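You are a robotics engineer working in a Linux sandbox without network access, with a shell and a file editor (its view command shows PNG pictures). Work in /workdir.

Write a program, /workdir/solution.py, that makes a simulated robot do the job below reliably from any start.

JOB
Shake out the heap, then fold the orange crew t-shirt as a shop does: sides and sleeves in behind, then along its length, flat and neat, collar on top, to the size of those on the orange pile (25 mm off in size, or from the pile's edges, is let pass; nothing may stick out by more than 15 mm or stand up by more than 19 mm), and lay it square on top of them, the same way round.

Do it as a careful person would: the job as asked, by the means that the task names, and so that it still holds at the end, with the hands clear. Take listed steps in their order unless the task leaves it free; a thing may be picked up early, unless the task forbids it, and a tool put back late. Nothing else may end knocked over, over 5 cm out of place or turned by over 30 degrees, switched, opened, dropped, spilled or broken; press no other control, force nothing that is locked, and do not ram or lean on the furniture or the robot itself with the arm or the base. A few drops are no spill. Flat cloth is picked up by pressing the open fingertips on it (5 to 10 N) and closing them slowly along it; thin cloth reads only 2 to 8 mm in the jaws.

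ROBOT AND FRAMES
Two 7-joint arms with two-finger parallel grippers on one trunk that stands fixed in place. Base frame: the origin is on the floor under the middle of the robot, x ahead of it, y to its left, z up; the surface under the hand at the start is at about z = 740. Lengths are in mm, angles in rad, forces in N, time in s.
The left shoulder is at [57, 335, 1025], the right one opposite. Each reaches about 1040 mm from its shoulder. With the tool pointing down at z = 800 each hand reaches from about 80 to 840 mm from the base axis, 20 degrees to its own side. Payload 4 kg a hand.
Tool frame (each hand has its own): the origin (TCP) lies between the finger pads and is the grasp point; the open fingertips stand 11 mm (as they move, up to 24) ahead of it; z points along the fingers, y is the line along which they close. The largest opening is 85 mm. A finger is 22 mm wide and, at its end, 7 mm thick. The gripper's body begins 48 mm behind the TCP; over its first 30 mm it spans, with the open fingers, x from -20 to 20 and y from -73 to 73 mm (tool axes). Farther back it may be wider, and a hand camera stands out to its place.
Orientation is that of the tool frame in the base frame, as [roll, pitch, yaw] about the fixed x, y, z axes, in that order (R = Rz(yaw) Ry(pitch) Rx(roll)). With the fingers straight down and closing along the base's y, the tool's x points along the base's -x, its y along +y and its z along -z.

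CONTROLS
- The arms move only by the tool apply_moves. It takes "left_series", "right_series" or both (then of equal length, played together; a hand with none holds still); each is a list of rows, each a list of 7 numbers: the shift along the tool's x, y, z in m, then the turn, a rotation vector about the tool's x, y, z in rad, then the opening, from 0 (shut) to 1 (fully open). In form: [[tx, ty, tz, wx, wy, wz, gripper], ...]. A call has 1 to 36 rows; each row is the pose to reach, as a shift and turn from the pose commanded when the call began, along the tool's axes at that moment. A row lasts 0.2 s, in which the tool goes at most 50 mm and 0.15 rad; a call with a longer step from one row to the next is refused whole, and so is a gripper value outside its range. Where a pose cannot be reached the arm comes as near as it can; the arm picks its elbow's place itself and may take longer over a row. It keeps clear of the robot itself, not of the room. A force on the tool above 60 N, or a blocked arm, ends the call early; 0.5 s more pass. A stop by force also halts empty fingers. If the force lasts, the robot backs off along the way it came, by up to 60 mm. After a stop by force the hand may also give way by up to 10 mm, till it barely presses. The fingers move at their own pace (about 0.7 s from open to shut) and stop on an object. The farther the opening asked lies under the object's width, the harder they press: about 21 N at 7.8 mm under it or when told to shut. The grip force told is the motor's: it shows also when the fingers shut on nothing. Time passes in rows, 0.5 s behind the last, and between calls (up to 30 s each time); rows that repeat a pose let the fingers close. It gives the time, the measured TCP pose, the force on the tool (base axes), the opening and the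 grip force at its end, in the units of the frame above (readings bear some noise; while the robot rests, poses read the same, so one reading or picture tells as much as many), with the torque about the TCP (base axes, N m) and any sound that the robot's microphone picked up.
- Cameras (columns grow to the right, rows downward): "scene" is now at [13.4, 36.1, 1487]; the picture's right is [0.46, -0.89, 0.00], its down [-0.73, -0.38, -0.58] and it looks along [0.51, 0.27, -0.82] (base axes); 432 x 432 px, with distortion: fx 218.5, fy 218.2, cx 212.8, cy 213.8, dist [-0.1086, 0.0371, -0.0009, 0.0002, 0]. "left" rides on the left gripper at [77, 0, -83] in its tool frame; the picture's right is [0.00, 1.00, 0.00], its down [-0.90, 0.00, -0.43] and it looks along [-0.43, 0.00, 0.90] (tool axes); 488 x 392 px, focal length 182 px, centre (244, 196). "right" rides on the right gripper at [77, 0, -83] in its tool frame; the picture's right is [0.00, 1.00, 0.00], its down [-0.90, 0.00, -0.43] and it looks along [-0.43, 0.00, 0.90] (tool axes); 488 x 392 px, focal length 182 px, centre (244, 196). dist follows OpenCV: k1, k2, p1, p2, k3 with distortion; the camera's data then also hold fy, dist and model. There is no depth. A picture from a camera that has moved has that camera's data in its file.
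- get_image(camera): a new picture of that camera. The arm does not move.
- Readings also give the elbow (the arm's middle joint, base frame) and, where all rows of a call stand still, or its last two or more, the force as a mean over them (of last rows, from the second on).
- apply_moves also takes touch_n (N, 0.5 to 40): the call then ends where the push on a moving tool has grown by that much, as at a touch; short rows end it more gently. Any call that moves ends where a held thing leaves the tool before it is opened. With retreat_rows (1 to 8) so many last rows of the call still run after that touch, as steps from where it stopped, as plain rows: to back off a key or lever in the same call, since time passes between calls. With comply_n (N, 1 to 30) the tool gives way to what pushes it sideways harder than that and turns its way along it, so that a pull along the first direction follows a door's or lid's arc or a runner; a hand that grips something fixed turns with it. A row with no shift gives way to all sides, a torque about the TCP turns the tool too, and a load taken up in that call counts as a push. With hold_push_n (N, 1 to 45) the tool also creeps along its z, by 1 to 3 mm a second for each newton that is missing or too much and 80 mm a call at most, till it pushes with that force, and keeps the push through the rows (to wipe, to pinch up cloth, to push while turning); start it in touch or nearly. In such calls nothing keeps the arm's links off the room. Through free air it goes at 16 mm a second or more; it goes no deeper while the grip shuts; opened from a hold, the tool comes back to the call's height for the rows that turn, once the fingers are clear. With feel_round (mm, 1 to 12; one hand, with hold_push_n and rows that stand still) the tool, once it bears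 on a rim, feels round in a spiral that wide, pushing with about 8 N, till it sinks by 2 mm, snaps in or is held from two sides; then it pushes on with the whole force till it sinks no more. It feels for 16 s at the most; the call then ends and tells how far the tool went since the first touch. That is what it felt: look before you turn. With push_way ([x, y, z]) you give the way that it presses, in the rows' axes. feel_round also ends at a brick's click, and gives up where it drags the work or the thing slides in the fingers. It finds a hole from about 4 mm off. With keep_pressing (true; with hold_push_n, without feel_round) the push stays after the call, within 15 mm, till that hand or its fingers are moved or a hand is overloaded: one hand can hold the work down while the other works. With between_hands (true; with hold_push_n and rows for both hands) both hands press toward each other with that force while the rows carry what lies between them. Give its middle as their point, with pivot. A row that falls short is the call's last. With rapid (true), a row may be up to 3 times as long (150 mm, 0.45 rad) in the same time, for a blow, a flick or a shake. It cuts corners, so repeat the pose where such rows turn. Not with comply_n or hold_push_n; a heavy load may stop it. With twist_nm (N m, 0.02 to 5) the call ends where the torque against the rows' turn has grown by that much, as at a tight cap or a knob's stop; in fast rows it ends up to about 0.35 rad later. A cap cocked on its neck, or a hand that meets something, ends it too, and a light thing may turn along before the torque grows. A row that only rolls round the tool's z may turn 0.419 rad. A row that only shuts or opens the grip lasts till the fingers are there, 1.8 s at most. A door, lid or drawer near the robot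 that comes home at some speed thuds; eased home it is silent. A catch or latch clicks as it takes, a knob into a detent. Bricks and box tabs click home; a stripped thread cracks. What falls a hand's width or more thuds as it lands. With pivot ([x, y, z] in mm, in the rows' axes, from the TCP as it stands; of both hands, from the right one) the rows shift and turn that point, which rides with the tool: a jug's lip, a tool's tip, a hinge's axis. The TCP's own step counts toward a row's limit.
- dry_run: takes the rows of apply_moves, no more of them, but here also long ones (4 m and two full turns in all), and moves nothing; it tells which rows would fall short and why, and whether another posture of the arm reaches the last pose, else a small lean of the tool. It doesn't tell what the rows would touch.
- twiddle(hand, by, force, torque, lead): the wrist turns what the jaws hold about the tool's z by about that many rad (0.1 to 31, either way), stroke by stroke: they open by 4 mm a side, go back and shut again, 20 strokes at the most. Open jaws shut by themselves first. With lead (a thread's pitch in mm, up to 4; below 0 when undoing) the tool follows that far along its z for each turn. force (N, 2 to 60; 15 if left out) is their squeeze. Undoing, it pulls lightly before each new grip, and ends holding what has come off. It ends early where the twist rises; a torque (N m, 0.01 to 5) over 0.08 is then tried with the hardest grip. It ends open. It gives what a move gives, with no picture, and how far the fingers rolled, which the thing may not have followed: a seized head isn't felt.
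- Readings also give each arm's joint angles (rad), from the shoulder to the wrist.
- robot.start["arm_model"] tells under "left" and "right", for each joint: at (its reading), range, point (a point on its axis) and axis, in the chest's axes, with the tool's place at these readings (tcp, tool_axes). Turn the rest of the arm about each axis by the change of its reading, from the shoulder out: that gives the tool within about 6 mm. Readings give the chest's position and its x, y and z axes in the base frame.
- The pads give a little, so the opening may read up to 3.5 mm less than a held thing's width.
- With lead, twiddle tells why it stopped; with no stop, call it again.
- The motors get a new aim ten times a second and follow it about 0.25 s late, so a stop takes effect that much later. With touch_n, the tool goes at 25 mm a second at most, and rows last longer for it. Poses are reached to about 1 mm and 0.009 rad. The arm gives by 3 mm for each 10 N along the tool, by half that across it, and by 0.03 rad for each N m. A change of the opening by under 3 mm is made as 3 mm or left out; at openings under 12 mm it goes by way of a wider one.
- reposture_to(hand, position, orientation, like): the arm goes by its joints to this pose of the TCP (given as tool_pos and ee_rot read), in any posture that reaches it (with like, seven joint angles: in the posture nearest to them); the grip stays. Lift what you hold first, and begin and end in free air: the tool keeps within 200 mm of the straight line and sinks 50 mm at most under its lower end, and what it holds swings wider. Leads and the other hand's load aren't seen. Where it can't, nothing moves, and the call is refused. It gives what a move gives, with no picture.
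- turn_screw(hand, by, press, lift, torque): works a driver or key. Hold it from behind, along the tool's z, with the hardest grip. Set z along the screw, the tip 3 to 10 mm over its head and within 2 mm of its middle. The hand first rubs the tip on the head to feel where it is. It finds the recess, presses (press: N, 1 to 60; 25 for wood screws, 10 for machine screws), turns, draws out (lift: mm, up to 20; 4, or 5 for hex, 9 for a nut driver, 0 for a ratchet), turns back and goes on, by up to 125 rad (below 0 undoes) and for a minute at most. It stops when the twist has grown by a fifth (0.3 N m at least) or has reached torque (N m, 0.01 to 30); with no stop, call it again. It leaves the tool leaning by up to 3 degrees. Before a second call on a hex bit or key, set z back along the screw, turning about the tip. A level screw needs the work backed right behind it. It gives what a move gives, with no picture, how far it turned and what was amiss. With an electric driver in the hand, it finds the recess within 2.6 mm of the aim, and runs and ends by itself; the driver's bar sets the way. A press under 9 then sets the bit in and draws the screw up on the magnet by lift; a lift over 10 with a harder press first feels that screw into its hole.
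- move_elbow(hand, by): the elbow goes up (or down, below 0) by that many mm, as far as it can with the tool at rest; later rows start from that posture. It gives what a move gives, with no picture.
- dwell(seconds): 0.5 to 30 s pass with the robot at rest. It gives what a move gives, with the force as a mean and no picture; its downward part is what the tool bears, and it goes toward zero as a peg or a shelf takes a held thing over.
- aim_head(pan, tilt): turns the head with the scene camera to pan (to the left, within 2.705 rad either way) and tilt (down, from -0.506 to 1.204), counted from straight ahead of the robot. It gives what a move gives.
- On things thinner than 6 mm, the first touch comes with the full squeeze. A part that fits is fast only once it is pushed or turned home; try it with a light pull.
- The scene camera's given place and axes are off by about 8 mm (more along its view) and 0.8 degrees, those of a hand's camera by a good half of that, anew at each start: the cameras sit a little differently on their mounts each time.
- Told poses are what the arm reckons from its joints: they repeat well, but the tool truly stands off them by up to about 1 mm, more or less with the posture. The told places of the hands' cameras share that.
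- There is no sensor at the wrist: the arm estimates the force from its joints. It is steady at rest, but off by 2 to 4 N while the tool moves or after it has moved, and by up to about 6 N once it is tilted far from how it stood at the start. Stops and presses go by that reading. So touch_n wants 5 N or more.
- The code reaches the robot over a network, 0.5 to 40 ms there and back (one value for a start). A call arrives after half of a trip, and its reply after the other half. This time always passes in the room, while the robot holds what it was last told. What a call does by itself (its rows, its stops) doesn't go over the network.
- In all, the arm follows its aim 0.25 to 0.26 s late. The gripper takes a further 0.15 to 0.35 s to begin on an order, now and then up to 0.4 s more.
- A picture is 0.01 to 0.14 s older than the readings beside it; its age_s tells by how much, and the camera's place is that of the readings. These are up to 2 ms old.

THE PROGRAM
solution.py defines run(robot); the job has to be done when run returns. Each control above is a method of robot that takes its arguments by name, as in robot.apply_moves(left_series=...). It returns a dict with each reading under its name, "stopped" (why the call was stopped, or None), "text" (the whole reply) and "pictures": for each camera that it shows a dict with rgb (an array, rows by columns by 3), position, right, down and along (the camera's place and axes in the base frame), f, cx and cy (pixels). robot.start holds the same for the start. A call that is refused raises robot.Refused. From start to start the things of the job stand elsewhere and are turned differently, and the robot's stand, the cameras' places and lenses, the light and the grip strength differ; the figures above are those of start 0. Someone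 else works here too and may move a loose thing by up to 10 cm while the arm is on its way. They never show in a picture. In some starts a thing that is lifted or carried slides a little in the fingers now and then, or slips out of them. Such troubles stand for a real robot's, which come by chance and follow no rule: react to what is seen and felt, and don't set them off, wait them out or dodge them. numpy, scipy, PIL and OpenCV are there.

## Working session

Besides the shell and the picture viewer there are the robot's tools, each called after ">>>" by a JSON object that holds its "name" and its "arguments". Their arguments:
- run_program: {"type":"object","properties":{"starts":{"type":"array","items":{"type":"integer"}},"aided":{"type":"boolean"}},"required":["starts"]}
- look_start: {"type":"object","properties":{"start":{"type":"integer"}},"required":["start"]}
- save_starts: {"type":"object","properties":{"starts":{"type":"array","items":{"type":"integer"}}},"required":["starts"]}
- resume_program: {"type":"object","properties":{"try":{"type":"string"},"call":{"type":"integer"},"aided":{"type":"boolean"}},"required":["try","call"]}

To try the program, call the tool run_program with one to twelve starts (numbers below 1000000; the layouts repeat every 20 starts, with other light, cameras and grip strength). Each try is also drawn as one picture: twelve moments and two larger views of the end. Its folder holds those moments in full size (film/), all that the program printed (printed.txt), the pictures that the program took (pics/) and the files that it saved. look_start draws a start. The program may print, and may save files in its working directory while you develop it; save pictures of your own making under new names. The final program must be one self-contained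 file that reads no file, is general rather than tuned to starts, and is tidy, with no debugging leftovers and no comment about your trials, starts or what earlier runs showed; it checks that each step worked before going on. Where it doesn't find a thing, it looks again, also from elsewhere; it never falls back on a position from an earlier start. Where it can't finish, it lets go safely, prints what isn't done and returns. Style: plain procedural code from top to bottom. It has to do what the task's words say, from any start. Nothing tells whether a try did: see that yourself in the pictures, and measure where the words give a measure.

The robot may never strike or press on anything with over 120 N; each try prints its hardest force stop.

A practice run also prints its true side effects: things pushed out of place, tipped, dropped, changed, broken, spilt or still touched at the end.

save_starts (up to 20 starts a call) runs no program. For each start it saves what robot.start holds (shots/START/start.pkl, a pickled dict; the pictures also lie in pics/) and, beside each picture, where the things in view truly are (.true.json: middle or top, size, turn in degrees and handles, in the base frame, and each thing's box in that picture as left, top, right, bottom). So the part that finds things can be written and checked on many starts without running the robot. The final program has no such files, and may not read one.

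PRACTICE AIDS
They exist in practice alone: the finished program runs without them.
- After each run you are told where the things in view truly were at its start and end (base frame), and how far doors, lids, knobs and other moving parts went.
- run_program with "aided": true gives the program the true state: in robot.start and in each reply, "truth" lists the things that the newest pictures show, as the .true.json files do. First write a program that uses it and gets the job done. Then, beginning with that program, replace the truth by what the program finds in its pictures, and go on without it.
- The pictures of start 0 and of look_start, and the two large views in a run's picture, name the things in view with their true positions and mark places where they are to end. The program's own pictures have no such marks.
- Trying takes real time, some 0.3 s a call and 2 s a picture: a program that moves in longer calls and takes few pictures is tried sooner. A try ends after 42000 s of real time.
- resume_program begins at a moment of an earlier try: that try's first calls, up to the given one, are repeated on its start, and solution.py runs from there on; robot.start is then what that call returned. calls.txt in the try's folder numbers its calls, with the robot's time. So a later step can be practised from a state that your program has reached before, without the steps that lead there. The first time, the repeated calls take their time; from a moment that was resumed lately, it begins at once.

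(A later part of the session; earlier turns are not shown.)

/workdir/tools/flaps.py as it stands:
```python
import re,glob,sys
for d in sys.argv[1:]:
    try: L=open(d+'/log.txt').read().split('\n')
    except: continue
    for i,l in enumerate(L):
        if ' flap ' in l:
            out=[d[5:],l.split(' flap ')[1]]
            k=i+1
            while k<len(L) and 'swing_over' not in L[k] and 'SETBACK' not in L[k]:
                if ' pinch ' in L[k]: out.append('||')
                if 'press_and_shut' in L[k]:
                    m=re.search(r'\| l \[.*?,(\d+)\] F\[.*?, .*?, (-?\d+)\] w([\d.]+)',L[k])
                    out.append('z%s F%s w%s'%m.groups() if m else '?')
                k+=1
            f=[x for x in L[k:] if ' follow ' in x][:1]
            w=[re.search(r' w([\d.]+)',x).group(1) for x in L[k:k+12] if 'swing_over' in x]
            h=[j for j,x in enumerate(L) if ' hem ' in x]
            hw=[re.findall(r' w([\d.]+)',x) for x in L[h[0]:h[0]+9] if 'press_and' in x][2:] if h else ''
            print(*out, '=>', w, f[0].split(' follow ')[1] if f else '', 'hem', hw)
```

View /workdir/view/ov.png

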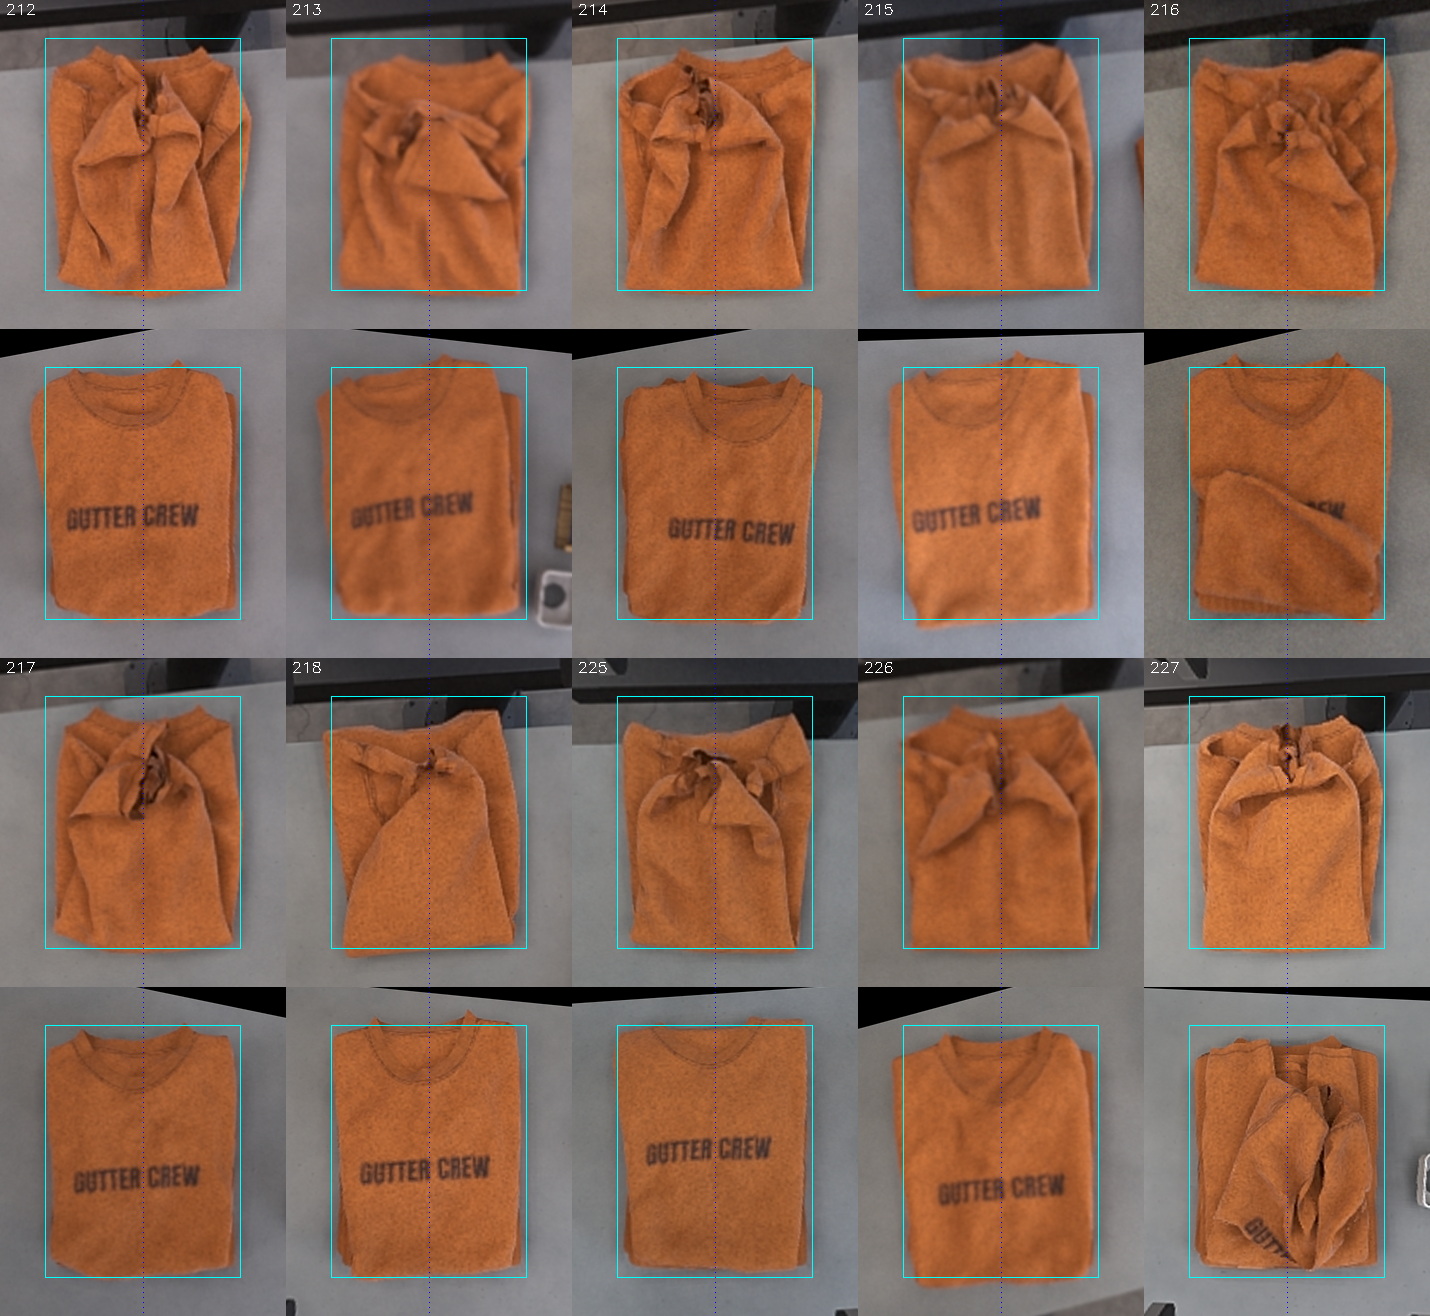

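```bash
cd /workdir; for n in 216 227 226; do echo == $n; awk '/ drag /{f=1} f' runs/018_start$n/log.txt | grep -v "pic " | cut -c1-230; done; cat runs/018_start227/calls.txt | tail -30 | cut -c1-200
```

```text
== 216
122.8 drag 65
125.5   . lift_onto_pile<persist 10 | l [356,259,1163] F[-1, 0, -1] w7.2 lag2 q[-1.6, 0.6, -2.0, 1.7, 0.0, 1.3, 1.0] | r [380,97,1172] F[0, 1, 0] w7.2 lag2 q[-0.1, 0.8, -1.8, 1.3, 0.7, 1.3, 0.2]  t6449
125.5 hanging
129.3   . lift_onto_pile<persist 15 | l [797,-218,1151] F[-1, 3, -2] w7.2 lag3 q[0.3, 1.0, -0.9, 0.7, 0.6, 0.4, 1.4] | r [762,-376,1162] F[-2, 0, -1] w7.2 lag2 q[-1.0, 1.3, -2.0, 1.5, 1.5, 0.8, 1.0]  t6662
129.3 over pile
132.9   . lift_onto_pile<persist 15 | l [428,-134,820] F[1, 1, 3] w7.2 lag2 q[0.1, 1.0, -0.9, 1.7, 0.4, 0.4, 0.8] | r [386,-293,822] F[3, 0, 3] w7.2 lag3 q[-1.3, 1.5, -1.6, 2.3, 1.3, 1.0, 0.3]  t6901
134.8   . let_go<lift_onto_pile 4 | l [381,-123,917] F[-1, 2, -1] w30.0 lag4 q[0.1, 0.8, -1.0, 1.8, 0.3, 0.5, 0.8] | r [338,-282,921] F[0, 1, 1] w30.4 lag2 q[-1.3, 1.3, -1.9, 2.3, 0.9, 1.0, 0.3]  t7013
136.6   . lift_onto_pile<persist 6 | l [449,251,1099] F[0, -1, -1] w30.0 lag2 q[-0.3, 0.3, -0.6, 1.4, 0.1, 1.5, -0.1]  t7027
139.0   . picture_from_above<bumps_on_pile 6 | l [480,662,1150] F[0, -1, -1] w85.2 lag2 q[-0.8, 0.4, -0.2, 1.1, 0.1, 1.4, -0.1] | r [454,-187,1137] F[-1, 1, 2] w84.8 lag2 q[-0.5, 0.4, -1.3, 1.4, 0.5, 1.5, -0.8]  t7033
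140.3   . picture_from_above<bumps_on_pile 2 | l [480,661,1150] F[0, -1, -1] w85.2 lag1 q[-0.8, 0.4, -0.2, 1.1, 0.1, 1.4, -0.1] | r [454,-306,1137] F[0, 0, 0] w84.8 lag2 q[-1.0, 0.4, -1.5, 1.5, 0.4, 1.5, -0.5]  t7036
140.3 heights [783,807,818,838]
140.3 bumps [[-165,38,31],[-146,111,15],[42,-5.50,15],[38,-48,14],[76,-29,10]]
142.3   . pat_flat<run 4 | r [396,-174,866] F[-1, 1, 1] w22.3 lag3 q[-0.3, 0.7, -1.1, 2.0, 0.8, 1.0, -0.8]  t7041
145.0   . pat_flat<run 11 | r [431,-106,866] F[0, 0, 2] w22.3 lag2 q[-0.1, 0.8, -1.1, 1.8, 0.8, 1.1, -0.7]  t7139
147.6   . pat_flat<run 10 | r [575,-302,848] F[-1, 1, 2] w22.3 lag2 q[-0.5, 0.9, -1.0, 1.5, 0.8, 1.1, -0.6]  t7232
150.1   . pat_flat<run 10 | r [617,-293,866] F[0, 0, 0] w22.3 lag2 q[-0.4, 1.0, -1.0, 1.3, 0.8, 1.2, -0.5]  t7330
151.5   . picture_from_above<bumps_on_pile 4 | l [480,662,1150] F[1, -1, 0] w85.2 lag2 q[-0.8, 0.4, -0.2, 1.1, 0.1, 1.4, -0.1] | r [454,-186,1137] F[0, 0, 1] w85.2 lag1 q[-0.5, 0.4, -1.3, 1.4, 0.4, 1.5, -0.7]  t7345
152.7   . picture_from_above<bumps_on_pile 2 | l [480,661,1150] F[0, 1, -1] w85.2 lag1 q[-0.8, 0.4, -0.2, 1.1, 0.1, 1.4, -0.1] | r [454,-307,1137] F[-1, 0, 2] w85.2 lag2 q[-1.0, 0.3, -1.4, 1.5, 0.4, 1.5, -0.4]  t7349
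152.7 heights [787,810,819,825]
152.7 bumps [[-6.00,112,15],[6.00,71,12],[-68,111,9],[36,101,9],[-36,81,8]]
154.9   . pat_flat<run 4 | r [567,-137,865] F[-1, 2, 2] w21.6 lag2 q[-0.1, 0.9, -1.0, 1.4, 0.8, 1.2, -0.6]  t7354
157.8   . pat_flat<run 11 | r [570,-179,866] F[-2, 1, 2] w21.6 lag2 q[-0.2, 0.9, -1.0, 1.4, 0.8, 1.2, -0.6]  t7549
160.4   . pat_flat<run 10 | r [606,-156,848] F[-1, 0, 2] w21.6 lag2 q[-0.1, 1.0, -1.0, 1.3, 0.8, 1.2, -0.5]  t7682
163.2   . pat_flat<run 10 | r [531,-160,866] F[0, 0, 2] w21.6 lag2 q[-0.2, 0.9, -1.0, 1.6, 0.8, 1.2, -0.6]  t7853
165.0   . picture_from_above<bumps_on_pile 4 | l [480,661,1150] F[-1, -1, 0] w85.2 lag1 q[-0.8, 0.4, -0.2, 1.1, 0.1, 1.4, -0.1] | r [454,-187,1137] F[-1, 2, 1] w85.2 lag2 q[-0.5, 0.3, -1.2, 1.4, 0.4, 1.5, -0.7]  t7882
166.3   . picture_from_above<bumps_on_pile 2 | l [480,661,1150] F[0, -1, -1] w85.2 lag1 q[-0.8, 0.4, -0.2, 1.1, 0.1, 1.4, -0.1] | r [454,-307,1137] F[0, 2, 0] w85.2 lag2 q[-1.0, 0.3, -1.4, 1.5, 0.3, 1.5, -0.4]  t7886
166.3 heights [775,809,833,844]
166.3 bumps [[-152,-100,35],[-28,112,29],[12,90,28],[-143,-58,27],[-45,-47,26]]
167.5   . picture_from_above<overhang 2 | l [479,661,1150] F[0, 0, 0] w85.2 lag2 q[-0.8, 0.4, -0.2, 1.1, 0.1, 1.4, -0.1] | r [454,-246,1137] F[0, 1, 2] w85.2 lag1 q[-0.7, 0.3, -1.3, 1.4, 0.4, 1.5, -0.5]  t7890
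167.5 END 35 [5.92,13,25,11]
170.3   . finale<run 5 | r [489,-547,968] F[0, 0, 1] w85.2 lag3 q[-1.5, 1.3, -1.8, 1.5, 0.7, 1.3, 1.0]  t7896
== 227
123.2 drag 65
126.6   . lift_onto_pile<persist 10 | l [376,288,1150] F[4, 0, -3] w8.1 lag1 q[-1.4, 0.1, -1.1, 1.7, -0.5, 1.6, 1.8] | r [384,135,1147] F[-1, 0, -2] w7.5 lag1 q[0.0, 0.9, -1.9, 1.3, 1.0, 1.3, 0.0]  t6402
126.6 hanging
129.5   . lift_onto_pile<persist 8 | l [620,1.50,1144] F[1, 1, -3] w8.1 lag4 q[-0.2, 0.4, -0.8, 1.5, 0.1, 0.6, 1.1] | r [626,-150,1141] F[-3, -2, 1] w7.5 lag2 q[-0.6, 1.2, -2.1, 1.5, 1.2, 1.2, 0.7]  t6563
132.4   . lift_onto_pile<persist 8 | l [803,-215,1138] F[1, 2, -5] w7.5 lag5 q[0.5, 0.9, -0.3, 0.7, 0.5, 0.4, 0.9] | r [808,-367,1138] F[-2, -1, 0] w7.3 lag2 q[-0.7, 1.5, -2.2, 1.0, 1.3, 1.2, 1.6]  t6723
132.4 over pile
136.5   . lift_onto_pile<persist 14 | l [424,-236,815] F[2, 2, -2] w7.5 lag3 q[1.4, 0.9, 0.5, 1.9, 0.0, -0.4, 0.4] | r [435,-388,816] F[-2, -1, 1] w7.3 lag1 q[-1.6, 1.9, -1.8, 2.2, 1.4, 1.1, 1.2]  t7009
138.4   . let_go<lift_onto_pile 4 | l [376,-238,915] F[1, 3, -3] w29.6 lag3 q[1.6, 0.7, 0.6, 1.9, -0.1, -0.2, 0.5] | r [386,-391,916] F[-2, -2, 0] w30.4 lag1 q[-1.7, 1.7, -2.0, 2.3, 1.1, 1.1, 1.2]  t7100
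140.8   . lift_onto_pile<persist 6 | l [450,250,1099] F[2, 1, -1] w29.6 lag1 q[1.0, 0.3, 1.2, 1.5, -0.3, 1.5, 0.4]  t7105
144.1   . picture_from_above<bumps_on_pile 8 | l [479,661,1150] F[0, 2, -1] w85.3 lag2 q[-0.0, 0.5, 1.3, 1.1, -0.6, 1.6, 0.4] | r [482,-245,1136] F[0, -1, -1] w85.3 lag1 q[-0.6, 0.4, -1.2, 1.4, 0.4, 1.5, -0.5]  t7113
145.2   . picture_from_above<bumps_on_pile 2 | l [479,660,1150] F[1, 2, -2] w85.3 lag1 q[-0.0, 0.5, 1.3, 1.1, -0.6, 1.6, 0.4] | r [482,-366,1136] F[0, -1, -2] w85.3 lag1 q[-1.0, 0.4, -1.2, 1.4, 0.4, 1.5, -0.2]  t7116
145.2 heights [792,801,815,843]
145.2 bumps [[109,-112,42],[-152,-12,41],[48,-24,18],[-144,111,14],[7.50,-11,13]]
147.4   . pat_flat<run 4 | r [691,-411,865] F[-2, -1, -1] w22.4 lag1 q[-0.4, 1.1, -0.8, 0.9, 0.7, 1.4, -0.3]  t7122
150.7   . pat_flat<run 13 | r [424,-325,810] F[-4, -2, 8] w22.9 lag3 q[-0.6, 0.7, -0.9, 2.1, 0.8, 0.7, -0.8]  t7244
154.8   . pat_flat<run 13 | r [426,-202,846] F[1, -1, 0] w22.4 lag2 q[-0.3, 0.7, -1.0, 2.0, 0.8, 0.9, -0.7]  t7402
158.2   . pat_flat<run 12 | r [585,-316,865] F[0, -1, -2] w22.4 lag2 q[-0.4, 0.9, -0.9, 1.5, 0.7, 1.2, -0.5]  t7650
159.5   . picture_from_above<bumps_on_pile 4 | l [479,661,1150] F[0, 1, -1] w85.3 lag2 q[-0.0, 0.5, 1.3, 1.1, -0.6, 1.6, 0.4] | r [482,-244,1137] F[0, -1, -1] w85.3 lag1 q[-0.6, 0.4, -1.2, 1.4, 0.4, 1.5, -0.6]  t7652
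160.6   . picture_from_above<bumps_on_pile 2 | l [479,660,1150] F[0, 0, -1] w85.3 lag1 q[-0.0, 0.5, 1.3, 1.1, -0.6, 1.6, 0.4] | r [483,-365,1137] F[0, -1, 0] w85.3 lag2 q[-0.9, 0.4, -1.2, 1.4, 0.4, 1.5, -0.3]  t7656
160.6 heights [792,799,810,837]
160.6 bumps [[-149,41,38],[37,-16,14],[-162,-88,12],[-153,83,12],[-165,2.00,12]]
162.5   . pat_flat<run 4 | r [426,-273,865] F[0, -2, -1] w22.4 lag2 q[-0.5, 0.6, -1.0, 2.0, 0.7, 0.9, -0.6]  t7662
166.1   . pat_flat<run 12 | r [616,-319,817] F[-5, -2, 18] w21.6 lag11 q[-0.4, 1.0, -0.8, 1.4, 0.7, 1.1, -0.5]  t7876
167.0   . pat_flat<run 2 | r [616,-319,816] F[-4, -2, 30] w22.4 lag9 q[-0.4, 1.0, -0.8, 1.4, 0.7, 1.1, -0.5]  t7953
168.4   . pat_flat<run 12 | r [413,-401,838] F[0, -1, -2] w21.3 lag173 q[-0.8, 0.6, -0.9, 2.1, 0.7, 0.8, -0.7] stopped in row 5 (right hand): the held thing left the tool; the commanded pose is now the measured one t8013
170.5   . pat_flat<run 8 | r [418,-229,865] F[-1, 0, -1] w21.3 lag1 q[-0.4, 0.6, -1.0, 2.0, 0.7, 0.9, -0.7]  t8092
173.5   . pat_flat<run 12 | r [410,-311,864] F[0, 0, -1] w21.3 lag1 q[-0.6, 0.6, -1.0, 2.1, 0.7, 0.8, -0.7]  t8191
174.9   . picture_from_above<bumps_on_pile 4 | l [479,661,1150] F[-1, 2, -2] w85.3 lag1 q[-0.0, 0.5, 1.3, 1.1, -0.6, 1.6, 0.4] | r [481,-245,1136] F[0, -1, -2] w85.3 lag1 q[-0.6, 0.3, -1.2, 1.4, 0.4, 1.5, -0.5]  t8213
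176.8   . picture_from_above<bumps_on_pile 2 | l [479,661,1150] F[0, 1, -2] w85.3 lag1 q[-0.0, 0.5, 1.3, 1.1, -0.6, 1.6, 0.4] | r [481,-364,1137] F[0, 0, -2] w85.3 lag1 q[-1.0, 0.3, -1.2, 1.4, 0.4, 1.5, -0.2]  t8219
176.8 heights [773,799,834,847]
176.8 bumps [[23,-112,48],[31,-32,46],[3.00,-64,39],[66,-8,39],[-98,-66,36]]
178.7   . picture_from_above<overhang 2 | l [479,661,1150] F[0, 2, -3] w85.3 lag1 q[-0.0, 0.5, 1.3, 1.1, -0.6, 1.6, 0.4] | r [481,-305,1137] F[-1, -1, -1] w85.3 lag1 q[-0.8, 0.3, -1.2, 1.4, 0.4, 1.5, -0.4]  t8224
178.7 END 48 [-2.84,-0.78,-5.99,-0.19]
182.0   . finale<run 5 | r [514,-604,968] F[-2, -1, 0] w85.3 lag1 q[-1.4, 1.3, -1.7, 1.3, 0.7, 1.4, 1.1]  t8230
== 226
123.5 drag 65
126.1   . lift_onto_pile<persist 10 | l [398,305,1166] F[-1, 1, -2] w7.9 lag1 q[-1.1, 0.1, -0.8, 1.6, -0.5, 1.6, 1.8] | r [418,150,1162] F[1, 0, -1] w7.7 lag1 q[0.1, 1.0, -1.9, 1.1, 1.0, 1.4, 0.2]  t6394
126.1 hanging
129.5   . lift_onto_pile<persist 14 | l [756,-167,1159] F[-2, 0, 0] w7.7 lag1 q[0.2, 0.9, -0.7, 0.7, 0.1, 0.7, 1.6] | r [715,-319,1155] F[-1, 0, 0] w7.7 lag1 q[-0.9, 1.2, -2.1, 1.6, 1.5, 1.1, 0.7]  t6585
129.5 over pile
133.1   . lift_onto_pile<persist 14 | l [387,-68,822] F[1, -1, 0] w7.7 lag1 q[0.1, 0.9, -0.8, 1.9, -0.1, 0.3, 1.4] | r [349,-220,821] F[2, -2, 5] w7.7 lag2 q[-1.1, 1.5, -1.7, 2.5, 1.6, 1.0, -0.2]  t6831
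135.4   . let_go<lift_onto_pile 4 | l [341,-55,825] F[0, 0, -2] w29.9 lag96 q[0.0, 0.8, -0.8, 2.1, -0.1, 0.2, 1.3] | r [338,-218,820] F[-1, -1, 0] w30.4 lag107 q[-1.1, 1.5, -1.7, 2.5, 1.6, 1.0, -0.3]  t6970
137.9   . let_go<lift_onto_pile 4 | l [340,-56,921] F[0, 1, -1] w29.7 lag1 q[-0.0, 0.6, -0.9, 2.0, -0.2, 0.5, 1.3] | r [302,-207,921] F[0, 0, 0] w30.4 lag1 q[-1.3, 0.9, -1.8, 2.5, 0.9, 0.6, 0.1]  t7033
140.0   . lift_onto_pile<persist 6 | l [451,249,1101] F[0, 0, -1] w29.7 lag1 q[0.2, 0.2, 0.0, 1.4, -0.0, 1.5, 0.0]  t7039
142.9   . picture_from_above<bumps_on_pile 6 | l [482,659,1152] F[0, 0, -1] w85.1 lag3 q[-0.4, 0.4, 0.4, 1.1, -0.2, 1.5, 0.1] | r [412,-120,1136] F[0, -2, 2] w85.1 lag1 q[-0.3, 0.3, -1.2, 1.4, 0.4, 1.5, -0.9]  t7044
144.3   . picture_from_above<bumps_on_pile 2 | l [482,658,1152] F[0, 0, 0] w85.1 lag3 q[-0.4, 0.4, 0.4, 1.1, -0.2, 1.5, 0.1] | r [412,-240,1136] F[-1, 0, 2] w85.1 lag2 q[-0.9, 0.1, -1.4, 1.5, 0.2, 1.4, -0.4]  t7048
144.3 heights [786,805,817,843]
144.3 bumps [[-88,112,38],[30,8.00,18],[54,-26,13],[-12,17,12],[-165,-76,12]]
146.7   . pat_flat<run 4 | r [448,-50,865] F[1, 0, 1] w21.6 lag2 q[0.0, 0.8, -1.0, 1.6, 0.8, 1.1, -0.7]  t7055
149.4   . pat_flat<run 11 | r [538,-180,815] F[-1, -5, 18] w22.4 lag8 q[-0.2, 0.9, -0.9, 1.6, 0.8, 1.0, -0.6]  t7188
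152.2   . pat_flat<run 11 | r [498,-160,812] F[-5, -6, 28] w22.9 lag5 q[-0.2, 0.9, -0.9, 1.7, 0.8, 1.0, -0.7]  t7341
154.8   . pat_flat<run 10 | r [326,-213,858] F[-1, -1, 0] w21.6 lag7 q[-0.4, 0.5, -1.1, 2.2, 0.7, 0.8, -0.8]  t7563
156.4   . picture_from_above<bumps_on_pile 4 | l [481,658,1152] F[0, 0, -1] w85.1 lag3 q[-0.4, 0.4, 0.4, 1.1, -0.2, 1.4, 0.1] | r [413,-123,1130] F[0, -2, 1] w85.1 lag7 q[-0.3, 0.3, -1.2, 1.4, 0.4, 1.5, -0.9]  t7583
157.8   . picture_from_above<bumps_on_pile 2 | l [482,658,1152] F[0, 0, -1] w85.1 lag3 q[-0.4, 0.4, 0.4, 1.1, -0.2, 1.4, 0.1] | r [412,-242,1129] F[1, -2, 0] w85.1 lag8 q[-0.9, 0.2, -1.4, 1.6, 0.2, 1.4, -0.5]  t7587
157.8 heights [787,806,814,841]
157.8 bumps [[90,-112,35],[26,15,13],[39,111,9],[-165,112,9],[31,-26,9]]
159.8   . pat_flat<run 4 | r [564,-312,856] F[0, -3, 1] w22.0 lag9 q[-0.5, 0.9, -0.9, 1.5, 0.7, 1.1, -0.6]  t7593
163.4   . pat_flat<run 12 | r [553,-130,866] F[-1, 0, 1] w22.0 lag2 q[-0.1, 0.9, -1.0, 1.4, 0.8, 1.2, -0.6]  t7760
166.4   . pat_flat<run 12 | r [374,-31,810] F[1, -2, 10] w22.4 lag4 q[0.2, 0.9, -1.0, 1.8, 0.9, 0.9, -0.8]  t7861
169.9   . pat_flat<run 11 | r [529,-215,865] F[1, -1, 1] w22.0 lag1 q[-0.3, 0.8, -1.0, 1.6, 0.8, 1.1, -0.6]  t7954
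171.3   . picture_from_above<bumps_on_pile 4 | l [481,658,1152] F[0, 0, 0] w85.1 lag3 q[-0.4, 0.4, 0.4, 1.1, -0.2, 1.4, 0.1] | r [410,-121,1136] F[0, -3, 2] w85.1 lag2 q[-0.3, 0.3, -1.2, 1.4, 0.4, 1.5, -0.9]  t7957
172.8   . picture_from_above<bumps_on_pile 2 | l [482,658,1152] F[0, 0, 0] w85.1 lag3 q[-0.4, 0.4, 0.4, 1.1, -0.2, 1.4, 0.1] | r [410,-241,1136] F[0, -2, 1] w85.1 lag2 q[-0.9, 0.1, -1.3, 1.6, 0.1, 1.4, -0.4]  t7961
172.8 heights [784,802,810,840]
172.8 bumps [[-87,111,37],[21,2.00,13],[45,-32,8],[-19,14,7.24],[9,112,6.61]]
174.0   . picture_from_above<overhang 2 | l [481,658,1152] F[-1, 0, 0] w85.1 lag3 q[-0.4, 0.4, 0.4, 1.1, -0.2, 1.4, 0.1] | r [410,-181,1136] F[1, -2, 1] w85.1 lag2 q[-0.6, 0.2, -1.2, 1.5, 0.3, 1.5, -0.7]  t7965
174.0 END 37 [21,-1.69,4.24,24]
178.4   . finale<run 5 | r [445,-482,967] F[1, -1, 1] w85.1 lag1 q[-1.4, 0.6, -0.8, 1.8, -0.4, 1.0, 1.9]  t7974
82 132.4 s get_image
83 136.5 s apply_moves
84 138.4 s apply_moves
85 140.8 s apply_moves
86 144.1 s apply_moves
87 144.1 s get_image
88 145.2 s apply_moves
89 145.2 s get_image
90 147.4 s apply_moves
91 150.7 s apply_moves
92 154.8 s apply_moves
93 158.2 s apply_moves
94 159.5 s apply_moves
95 159.5 s get_image
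96 160.6 s apply_moves
97 160.7 s get_image
98 162.5 s apply_moves
99 166.1 s apply_moves
100 167.0 s apply_moves
101 168.4 s apply_moves
102 170.5 s apply_moves
103 173.5 s apply_moves
104 174.9 s apply_moves
105 174.9 s get_image
106 176.8 s apply_moves
107 176.8 s get_image
108 178.7 s apply_moves
109 178.7 s get_image
110 182.0 s apply_moves
111 182.0 s get_image
```

View /workdir/runs/018_start227/film.png

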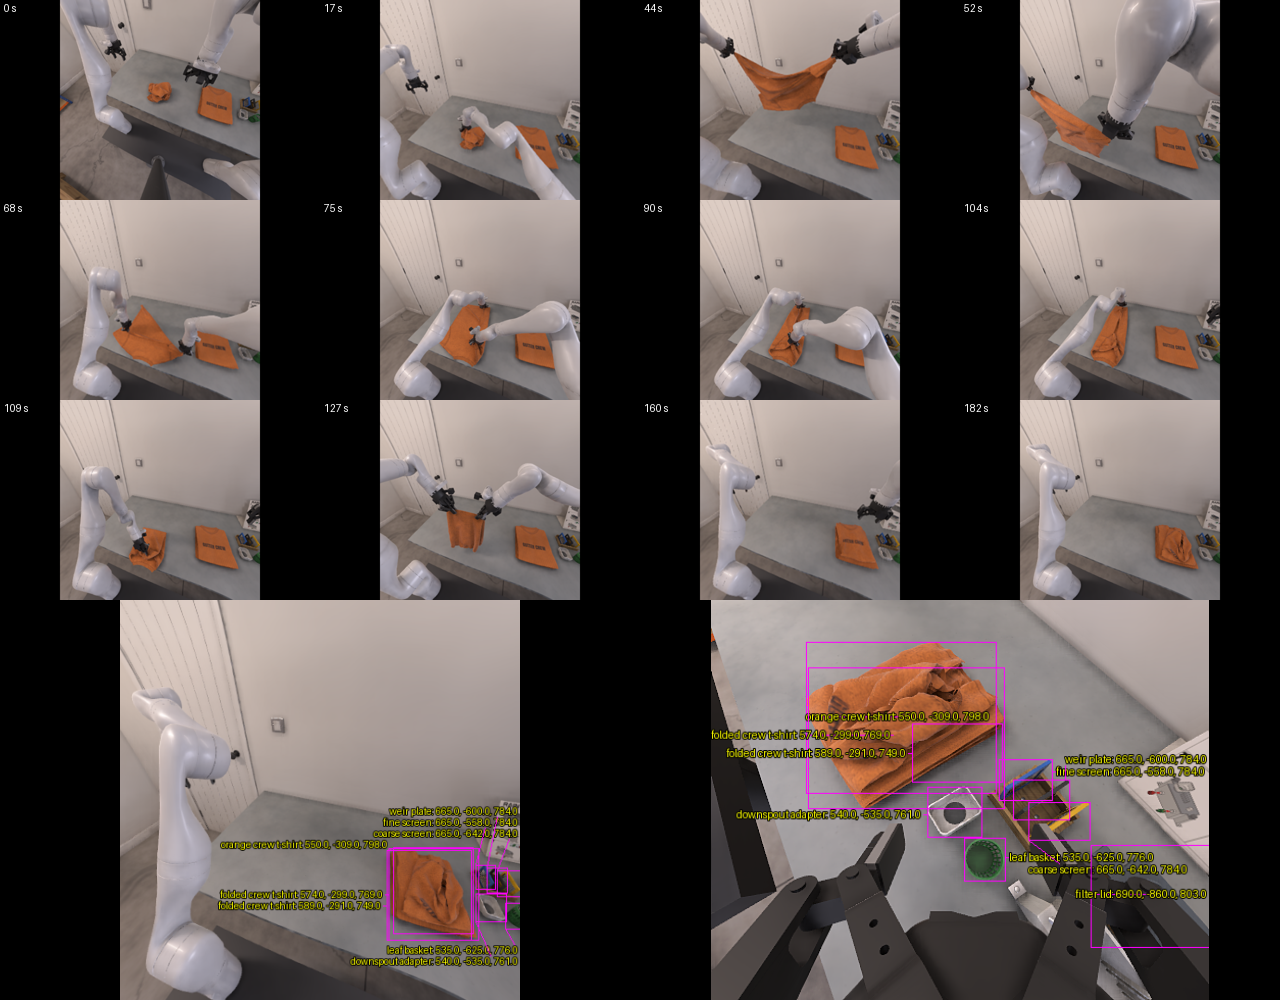

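```bash
cd /workdir; ls old; grep -n -A14 "^def pat_flat" old/b01[4-6]/f_fold.py | grep -E "open|tips_on" | cut -c1-260; grep -n "VARIANT = " -A3 old/b01[5-6]/z_dev.py | cut -c1-260; python3 tools/flaps.py runs/018_*/ | cut -c1-330; for n in 219 222; do awk '/ flap /{f=1} f' runs/018_start$n/log.txt | grep -v "pic " | cut -c1-150; done
```

```text
b010
b011
b012
b013
b014
b015
b016
b017
b018
old/b014/f_fold.py-198-            high, low = ({"right": {**tips_on(place, state["pile"]["top"] + z, table_axes("right", place), 22), "open": 22.0}} for z in (62, VARIANT["pat"]))
old/b015/f_fold.py-218-            high, low = ({"right": {**tips_on(place, state["pile"]["top"] + z, table_axes("right", place), 22), "open": 22.0}} for z in (62, 12))
old/b016/f_fold.py-219-            high, low = ({"right": {**tips_on(place, state["pile"]["top"] + z, table_axes("right", place), 22), "open": 22.0}} for z in (62, VARIANT["pat"]))
old/b015/z_dev.py:8:VARIANT = dict(inset=(42, 56, 70)[K % 3], lean=(0.35, 0.5, 0.65)[K % 3], rise=(400, 28)[K // 3 % 2], taper=(-30, -55)[K // 6])
old/b015/z_dev.py-9-T0 = time.time()
old/b015/z_dev.py-10-LOG = open("log.txt", "w", buffering=1)
old/b015/z_dev.py-11-
--
old/b016/z_dev.py:8:VARIANT = dict(enough=((9, 99), (8, 10, 99))[K % 2], pat=(12, 7)[K // 2 % 2], pats=(4, 6)[K % 2])
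old/b016/z_dev.py-9-T0 = time.time()
old/b016/z_dev.py-10-LOG = open("log.txt", "w", buffering=1)
old/b016/z_dev.py-11-
018_start212/ 225 475 || z773 F-1 w25.3 z772 F0 w0.8 z797 F-3 w0.8 || z772 F0 w30.7 z772 F-2 w2.9 z796 F-2 w2.9 => ['2.4', '2.4'] [0.70,-6.11,-0.47] 24 41 144 hem [['5.1']]
018_start213/ 233 488 || z772 F1 w25.2 z771 F1 w2.4 z796 F0 w2.4 => ['2.0', '2.0', '2.0'] [-0.74,-2.28,-0.45] 26 36 143 hem [['6.4']]
018_start214/ 239 482 || z772 F2 w25.1 z772 F1 w0.0 z796 F0 w0.0 || z771 F2 w30.8 z771 F2 w4.3 z796 F1 w3.5 => ['3.5', '3.5', '3.5'] [-1.14,-3.65,-0.63] 23 40 138 hem [['5.9']]
018_start215/ 213 498 || z771 F1 w25.2 z771 F-1 w2.0 z795 F-3 w2.0 => ['2.0', '2.0', '2.0'] [0.71,-10,-0.52] 30 49 147 hem [['2.8'], ['73.2', '85.3']]
018_start216/ 207 476 || z772 F0 w24.8 z771 F0 w2.9 z796 F0 w2.9 => ['2.9', '2.4'] [-2.90,-7.35,-0.84] 29 46 144 hem [['4.8']]
018_start217/ 217 494 || z772 F1 w24.8 z771 F0 w1.6 z796 F0 w1.6 || z771 F0 w30.8 z770 F0 w4.4 z795 F-1 w3.6 => ['3.6', '3.6'] [-4.16,-7.45,-0.67] 25 44 142 hem [['2.8'], ['74.0', '85.2']]
018_start218/ 214 485 || z772 F2 w25.3 z771 F2 w1.5 z796 F0 w1.5 || z771 F2 w30.8 z771 F2 w2.9 z796 F1 w2.1 => ['2.1', '2.1', '2.1'] [4.69,-10,-0.29] 23 47 149 hem [['3.2']]
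018_start219/ 211 487 || z771 F0 w25.2 z769 F0 w0.0 z794 F-2 w0.0 || z770 F-1 w30.7 z769 F2 w5.5 z793 F-2 w4.4 || z770 F-1 w24.4 z769 F1 w6.7 z794 F-1 w4.4 || z770 F0 w25.2 z769 F0 w5.2 z794 F-1 w4.4 || z770 F-1 w25.5 z770 F-1 w4.8 z794 F-2 w4.4 || z770 F-1 w24.4 z769 F1 w4.1 z794 F-2 w4.1 => []  hem 
018_start222/ 210 483 || z772 F-2 w25.1 z770 F0 w3.5 z795 F-2 w3.5 => ['0.0']  hem 
018_start225/ 223 486 || z772 F0 w25.1 z770 F1 w1.9 z796 F-1 w1.9 => ['1.9', '1.9'] [-2.36,-2.19,-0.37] 26 33 147 hem [['2.3'], ['73.7', '85.1']]
018_start226/ 231 484 || z772 F-1 w25.5 z772 F0 w2.9 z796 F0 w2.9 => ['2.9', '2.9', '2.9'] [-5.28,-4.39,-0.63] 17 39 140 hem [['4.4']]
018_start227/ 223 486 || z771 F-1 w24.7 z771 F0 w2.3 z795 F-2 w2.3 => ['2.1', '2.1'] [-1.33,-5.02,-0.21] 28 34 148 hem [['5.2']]
58.7 flap 211 487
58.7 pinch [435,418] 0 0
62.1   . press_and_shut<pinch_flap 9 | l [434,422,771] F[0, 0, 0] w25.2 lag4 q[-0.3, 0.6, -0.1, 2.1, 0.1, 0.4, -1.4]  t3492
63.8   . press_and_shut<pinch_flap 2 | l [434,421,769] F[0, 1, 0] w0.0 lag4 q[-0.3, 0.6, -0.1, 2.1, 0.1, 0.4, -1.4]  t3633
65.1   . press_and_shut<pinch_flap 4 | l [434,421,794] F[0, 1, -2] w0.0 lag4 q[-0.3, 0.6, -0.1, 2.0, 0.1, 0.5, -1.4]  t3726
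65.1 pinch [441,413] 0 1
66.5   . press_and_shut<pinch_flap 4 | l [440,416,770] F[0, 0, -1] w30.7 lag4 q[-0.3, 0.6, -0.1, 2.0, 0.1, 0.5, -1.4]  t3825
68.2   . press_and_shut<pinch_flap 2 | l [441,416,769] F[0, 0, 2] w5.5 lag3 q[-0.3, 0.6, -0.1, 2.0, 0.1, 0.5, -1.4]  t3974
69.5   . press_and_shut<pinch_flap 4 | l [440,416,793] F[1, 0, -2] w4.4 lag4 q[-0.3, 0.6, -0.1, 2.0, 0.1, 0.5, -1.4]  t4080
70.3   . spread_out<pinch_flap 1 | l [440,417,773] F[0, 1, 0] w4.4 lag5 q[-0.3, 0.6, -0.1, 2.0, 0.1, 0.5, -1.4]  t4131
71.8   . spread_out<pinch_flap 3 | l [440,416,811] F[0, 0, -2] w24.4 lag4 q[-0.3, 0.6, -0.1, 2.0, 0.1, 0.6, -1.4]  t4231
71.8 pinch [438,394] 24 0
73.1   . press_and_shut<pinch_flap 4 | l [436,398,770] F[1, 1, -1] w24.4 lag5 q[-0.2, 0.6, -0.1, 2.1, 0.1, 0.4, -1.4]  t4303
74.6   . press_and_shut<pinch_flap 2 | l [437,398,769] F[1, 1, 1] w6.7 lag4 q[-0.2, 0.6, -0.1, 2.1, 0.1, 0.4, -1.4]  t4397
76.4   . press_and_shut<pinch_flap 4 | l [436,397,794] F[1, 0, -1] w4.4 lag4 q[-0.2, 0.6, -0.1, 2.1, 0.1, 0.5, -1.4]  t4514
77.3   . spread_out<pinch_flap 1 | l [437,398,773] F[-1, 0, -1] w4.4 lag4 q[-0.2, 0.6, -0.1, 2.1, 0.1, 0.4, -1.4]  t4576
78.8   . spread_out<pinch_flap 3 | l [437,398,810] F[0, 0, -2] w25.2 lag4 q[-0.2, 0.5, -0.1, 2.0, 0.1, 0.6, -1.4]  t4685
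78.8 pinch [441,370] 48 0
80.2   . press_and_shut<pinch_flap 4 | l [440,374,770] F[-1, 1, 0] w25.2 lag4 q[-0.2, 0.6, -0.1, 2.1, 0.1, 0.4, -1.5]  t4771
81.6   . press_and_shut<pinch_flap 2 | l [440,374,769] F[1, 1, 0] w5.2 lag4 q[-0.2, 0.6, -0.1, 2.1, 0.1, 0.4, -1.5]  t4883
82.9   . press_and_shut<pinch_flap 4 | l [440,374,794] F[0, 0, -1] w4.4 lag4 q[-0.2, 0.6, -0.1, 2.1, 0.1, 0.5, -1.5]  t4975
83.7   . spread_out<pinch_flap 1 | l [439,373,773] F[0, 0, 0] w4.4 lag4 q[-0.2, 0.6, -0.1, 2.1, 0.1, 0.4, -1.5]  t5015
85.2   . spread_out<pinch_flap 3 | l [439,374,811] F[0, 0, -2] w25.5 lag4 q[-0.2, 0.5, -0.1, 2.0, 0.1, 0.6, -1.5]  t5088
85.2 pinch [435,418] 0 0
86.5   . press_and_shut<pinch_flap 4 | l [434,421,770] F[0, 1, -1] w25.5 lag4 q[-0.3, 0.6, -0.1, 2.1, 0.1, 0.4, -1.4]  t5157
88.0   . press_and_shut<pinch_flap 2 | l [434,421,770] F[0, 0, -1] w4.8 lag4 q[-0.3, 0.6, -0.1, 2.1, 0.1, 0.4, -1.4]  t5240
89.3   . press_and_shut<pinch_flap 4 | l [434,421,794] F[1, 1, -2] w4.4 lag4 q[-0.3, 0.6, -0.1, 2.0, 0.1, 0.5, -1.4]  t5324
90.0   . spread_out<pinch_flap 1 | l [434,421,772] F[0, 1, -2] w4.4 lag4 q[-0.3, 0.6, -0.1, 2.1, 0.1, 0.5, -1.4]  t5365
91.8   . spread_out<pinch_flap 3 | l [434,421,810] F[1, 0, -1] w24.4 lag4 q[-0.3, 0.5, -0.1, 2.0, 0.1, 0.6, -1.3]  t5464
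91.8 pinch [438,394] 24 0
93.3   . press_and_shut<pinch_flap 4 | l [437,397,770] F[-1, 1, -1] w24.4 lag4 q[-0.2, 0.6, -0.1, 2.1, 0.1, 0.4, -1.4]  t5552
95.1   . press_and_shut<pinch_flap 2 | l [436,398,769] F[0, 1, 1] w4.1 lag4 q[-0.2, 0.6, -0.1, 2.1, 0.1, 0.4, -1.4]  t5667
96.4   . press_and_shut<pinch_flap 4 | l [437,398,794] F[1, 0, -2] w4.1 lag5 q[-0.2, 0.6, -0.1, 2.1, 0.1, 0.5, -1.4]  t5773
97.3   . spread_out<pinch_flap 1 | l [436,397,773] F[0, 1, 0] w4.1 lag4 q[-0.2, 0.6, -0.1, 2.1, 0.1, 0.4, -1.4]  t5824
99.0   . spread_out<pinch_flap 3 | l [437,398,810] F[2, 1, -2] w25.2 lag4 q[-0.2, 0.5, -0.1, 2.0, 0.1, 0.6, -1.4]  t5922
99.0 SETBACK the folded corner could not be pinched alone
101.0   . let_go<free_hands 4 | l [437,397,911] F[0, 1, -2] w40.0 lag3 q[-0.3, 0.3, -0.1, 1.9, 0.1, 0.9, -1.4] | r [398,-65,927] F[0, 0, 1] w40.3 lag2
103.2   . clear_hands<run 5 | l [479,662,1150] F[0, -1, -2] w85.1 lag2 q[-1.1, 0.5, -0.8, 1.1, 0.4, 1.5, -0.2] | r [420,-341,1202] F[0, 2, 1] w85.1 la
58.1 flap 210 483
58.1 pinch [441,402] 0 0
61.5   . press_and_shut<pinch_flap 9 | l [442,403,772] F[1, 2, -2] w25.1 lag1 q[-0.3, 0.6, -0.1, 2.0, 0.2, 0.5, -1.5]  t3875
63.0   . press_and_shut<pinch_flap 2 | l [442,403,770] F[2, 2, 0] w3.5 lag1 q[-0.3, 0.6, -0.1, 2.0, 0.2, 0.5, -1.5]  t3990
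64.3   . press_and_shut<pinch_flap 4 | l [442,402,795] F[2, 0, -2] w3.5 lag1 q[-0.3, 0.6, -0.1, 2.0, 0.1, 0.5, -1.4]  t4090
67.6   . swing_over<open_flap 14 | l [910,93,808] F[2, 3, 0] w0.0 lag2 q[0.2, 1.3, -0.4, 0.6, 0.6, 0.7, -0.2] stopped in row 14 (left hand): the held 
67.6 SETBACK a move was stopped: stopped in row 14 (left hand): the held thing left the tool; the commanded pose is now the measured one
70.3   . let_go<free_hands 4 | l [910,92,907] F[2, 2, 1] w40.0 lag2 q[0.2, 1.2, -0.5, 0.5, 0.5, 0.9, -0.1]  t4424
74.5   . take_lowest_point<lay_from_far_ends 11 | l [520,640,1080] F[2, 3, 0] w40.0 lag0 q[-0.8, 0.5, -0.4, 1.1, 0.2, 1.4, -0.1] | r [452,256,1545] F[
78.1   . shake<take_lowest_point 6 | r [452,257,1545] F[0, 2, 3] w5.7 lag2 q[0.9, 0.3, -0.2, 0.9, 0.2, 0.4, -0.1]  t4833
78.1 hang right 697
81.2   . take_lowest_point<lay_from_far_ends 12 | l [476,211,1033] F[2, 2, -2] w84.8 lag1 q[-0.5, 0.1, -0.8, 1.9, 0.1, 0.7, -0.1] | r [833,82,1261] F[
81.2 trail 277 700
83.4   . take_lowest_point<lay_from_far_ends 6 | l [476,211,1033] F[1, 2, -2] w84.8 lag1 q[0.2, 0.3, -0.1, 1.5, 0.0, 1.3, -1.5]  t5115
83.4 pinch {left=[592,181]} 50 0
85.6   . press_and_shut<pinch 8 | l [592,181,764] F[2, 2, 1] w50.5 lag1 q[0.6, 0.9, 0.6, 1.5, -0.6, 0.9, -2.3]  t5221
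87.2   . press_and_shut<pinch 2 | l [593,181,767] F[0, 3, 4] w4.9 lag3 q[0.6, 0.9, 0.6, 1.5, -0.6, 0.9, -2.3]  t5304
88.6   . press_and_shut<pinch 4 | l [592,181,788] F[2, 2, 0] w4.9 lag1 q[0.6, 0.9, 0.6, 1.5, -0.5, 0.9, -2.3]  t5376
92.6   . raise_between<lay_from_far_ends 11 | l [521,647,1440] F[4, 2, 1] w4.3 lag1 q[-0.0, -0.1, 0.5, 1.3, 0.1, 0.8, -1.0] | r [522,7.50,1438] F[0, 1
94.7   . raise_between<lay_from_far_ends 4 | l [522,685,1439] F[3, 0, 2] w4.3 lag1 q[-0.1, -0.0, 0.6, 1.2, -0.0, 0.7, -0.9] | r [521,-32,1441] F[1, 3,
94.7 span 640 720 719
97.1   . raise_between<lay_from_far_ends 9 | l [522,686,1440] F[3, 0, 0] w4.1 lag1 q[-0.1, -0.0, 0.6, 1.2, -0.0, 0.7, -0.9] | r [522,-30,1437] F[0, 2,
97.1 depth 394
99.5   . lay_down<lay_from_far_ends 9 | l [364,813,1191] F[2, 0, -1] w3.5 lag1 q[-0.5, 0.3, 0.8, 1.2, -0.4, 1.3, -0.1] | r [226,113,1193] F[1, 2, -2] 
99.5 lay
102.6   . lay_down<lay_from_far_ends 12 | l [817,516,792] F[-1, 1, -2] w3.5 lag2 q[-0.0, 1.3, 0.6, 0.5, -0.5, 1.2, -0.6] | r [368,-40,825] F[-1, 2, 0]
103.3   . spread_out<lay_down 1 | l [818,515,773] F[1, 2, 1] w3.5 lag3 q[-0.0, 1.3, 0.6, 0.6, -0.5, 1.1, -0.6]  t6221
105.4   . spread_out<lay_down 4 | l [817,516,869] F[2, 1, 1] w52.1 lag2 q[-0.1, 1.2, 0.6, 0.4, -0.4, 1.3, -0.6]  t6338
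108.8   . look<shake_out 7 | l [307,380,1294] F[0, 3, 0] w85.3 lag1 q[0.5, -0.4, 0.3, 1.4, 0.2, 1.7, -0.1]  t6506
108.8 FIT {score=648 origin=[956,266] angle=1.72 ink=0.00 face=None area=173 neck=0.59 sh=[0.48,0.24] sl=[0.04,0.46] side=[0.00,0.73] hem=[0.00,0.15]}
110.9   . let_go<free_hands 4 | r [368,-40,926] F[-1, 0, 0] w40.5 lag1 q[0.7, 0.4, -0.0, 1.8, -0.0, 1.0, -1.4]  t6598
113.9   . clear_hands<run 5 | l [480,660,1150] F[1, 2, 0] w85.3 lag1 q[-0.1, 0.5, 1.1, 1.1, -0.5, 1.5, 0.4] | r [420,-340,1201] F[-2, 1, 1] w85.3 lag1
```

```bash
cd /workdir; cat tools/flapv.py; python3 tools/flapv.py fv runs/018_start???
```

```text
"""flapv.py NAME DIRS: the diagonal lay in the pattern's frame, zoomed on the flap's corner, with pinch spots (blue) and the true corner (green)"""
import sys,re,glob,json,os,cv2,numpy as np
os.makedirs('/tmp/w1',exist_ok=True); ds=[os.path.abspath(d) for d in sys.argv[2:]]; os.chdir('/tmp/w1'); sys.path[:0]=['/workdir']
import solution as S
ims=[]
for d in ds:
    L=open(d+'/log.txt').read().split('\n')
    i=[k for k,l in enumerate(L) if ' flap ' in l]
    if not i: continue
    i=i[0]
    k=max(j for j in range(i) if ' pic left' in L[j]); n=sum(' pic left' in l for l in L[:k])
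    f=[x for x in sorted(glob.glob(d+'/pics/*_left.png')) if not x.endswith('/000_left.png')][n]
    c=json.load(open(f[:-4]+'.json')); c={a:(np.array(b,float) if isinstance(b,list) else b) for a,b in c.items()}
    m=re.search(r'origin=\[(.*?),(.*?)\] angle=(\S+)',[l for l in L[:i] if ' FIT ' in l][-1]); fit={'origin':np.array([float(m[1]),float(m[2])]),'angle':float(m[3])}
    r=float(os.environ.get('RES',0.9)); a0,a1,u0,u1=map(float,os.environ.get('BOX','20,300,330,600').split(','))
    P=np.stack(np.meshgrid(np.arange(a0,a1,r),np.arange(u1,u0,-r)),-1)
    im=cv2.remap(cv2.imread(f),*S.pixels(c,S.at_height(S.placed(fit,P),748)),cv2.INTER_CUBIC)
    g=im[...,2].astype(np.float32); med=np.median(g); im=cv2.cvtColor(np.clip(128+(g/med-1)*500,0,255).astype(np.uint8),cv2.COLOR_GRAY2BGR)
    px=lambda p:(int((p[0]-a0)/r),int((u1-p[1])/r))
    st,ed=map(float,L[i].split()[2:4]); cv2.drawMarker(im,px((st,ed)),(0,0,255),cv2.MARKER_CROSS,14,1)
    for l in L[i:]:
        if 'swing_over' in l or 'SETBACK' in l: break
        m=re.search(r' pinch \{left=\[(.*?),(.*?)\]',l)
        if m: cv2.circle(im,px(S.unplaced(fit,[float(m[1]),float(m[2])])),3,(255,0,0),1)
    m=re.search(r'own_corners=(\[\[.*?\]\])',L[k]); t=''
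    if m:
        q=S.unplaced(fit,np.array(eval(m[1]))[:2,:2]); q=q[np.argmax(q[:,1])]; cv2.circle(im,px(q),4,(0,255,0),2); t='true %d,%d'%tuple(q)
    cv2.putText(im,'%s %d,%d %s'%(d[-3:],st,ed,t),(3,14),0,0.45,(0,255,255),1); ims.append(im); print(d[-3:],st,ed,t)
N=int(os.environ.get('N',4)); ims+=[0*ims[0]]*(-len(ims)%N)
cv2.imwrite('/workdir/view/%s.png'%sys.argv[1],np.vstack([np.hstack(ims[k:k+N]) for k in range(0,len(ims),N)]))
212 225.0 475.0 true 233,478
213 233.0 488.0 true 233,481
214 239.0 482.0 true 250,483
215 213.0 498.0 true 223,503
216 207.0 476.0 true 217,482
217 217.0 494.0 true 219,483
218 214.0 485.0 true 231,495
219 211.0 487.0 true 220,488
222 210.0 483.0 true 215,496
225 223.0 486.0 true 222,494
226 231.0 484.0 true 248,489
227 223.0 486.0 true 235,489
```

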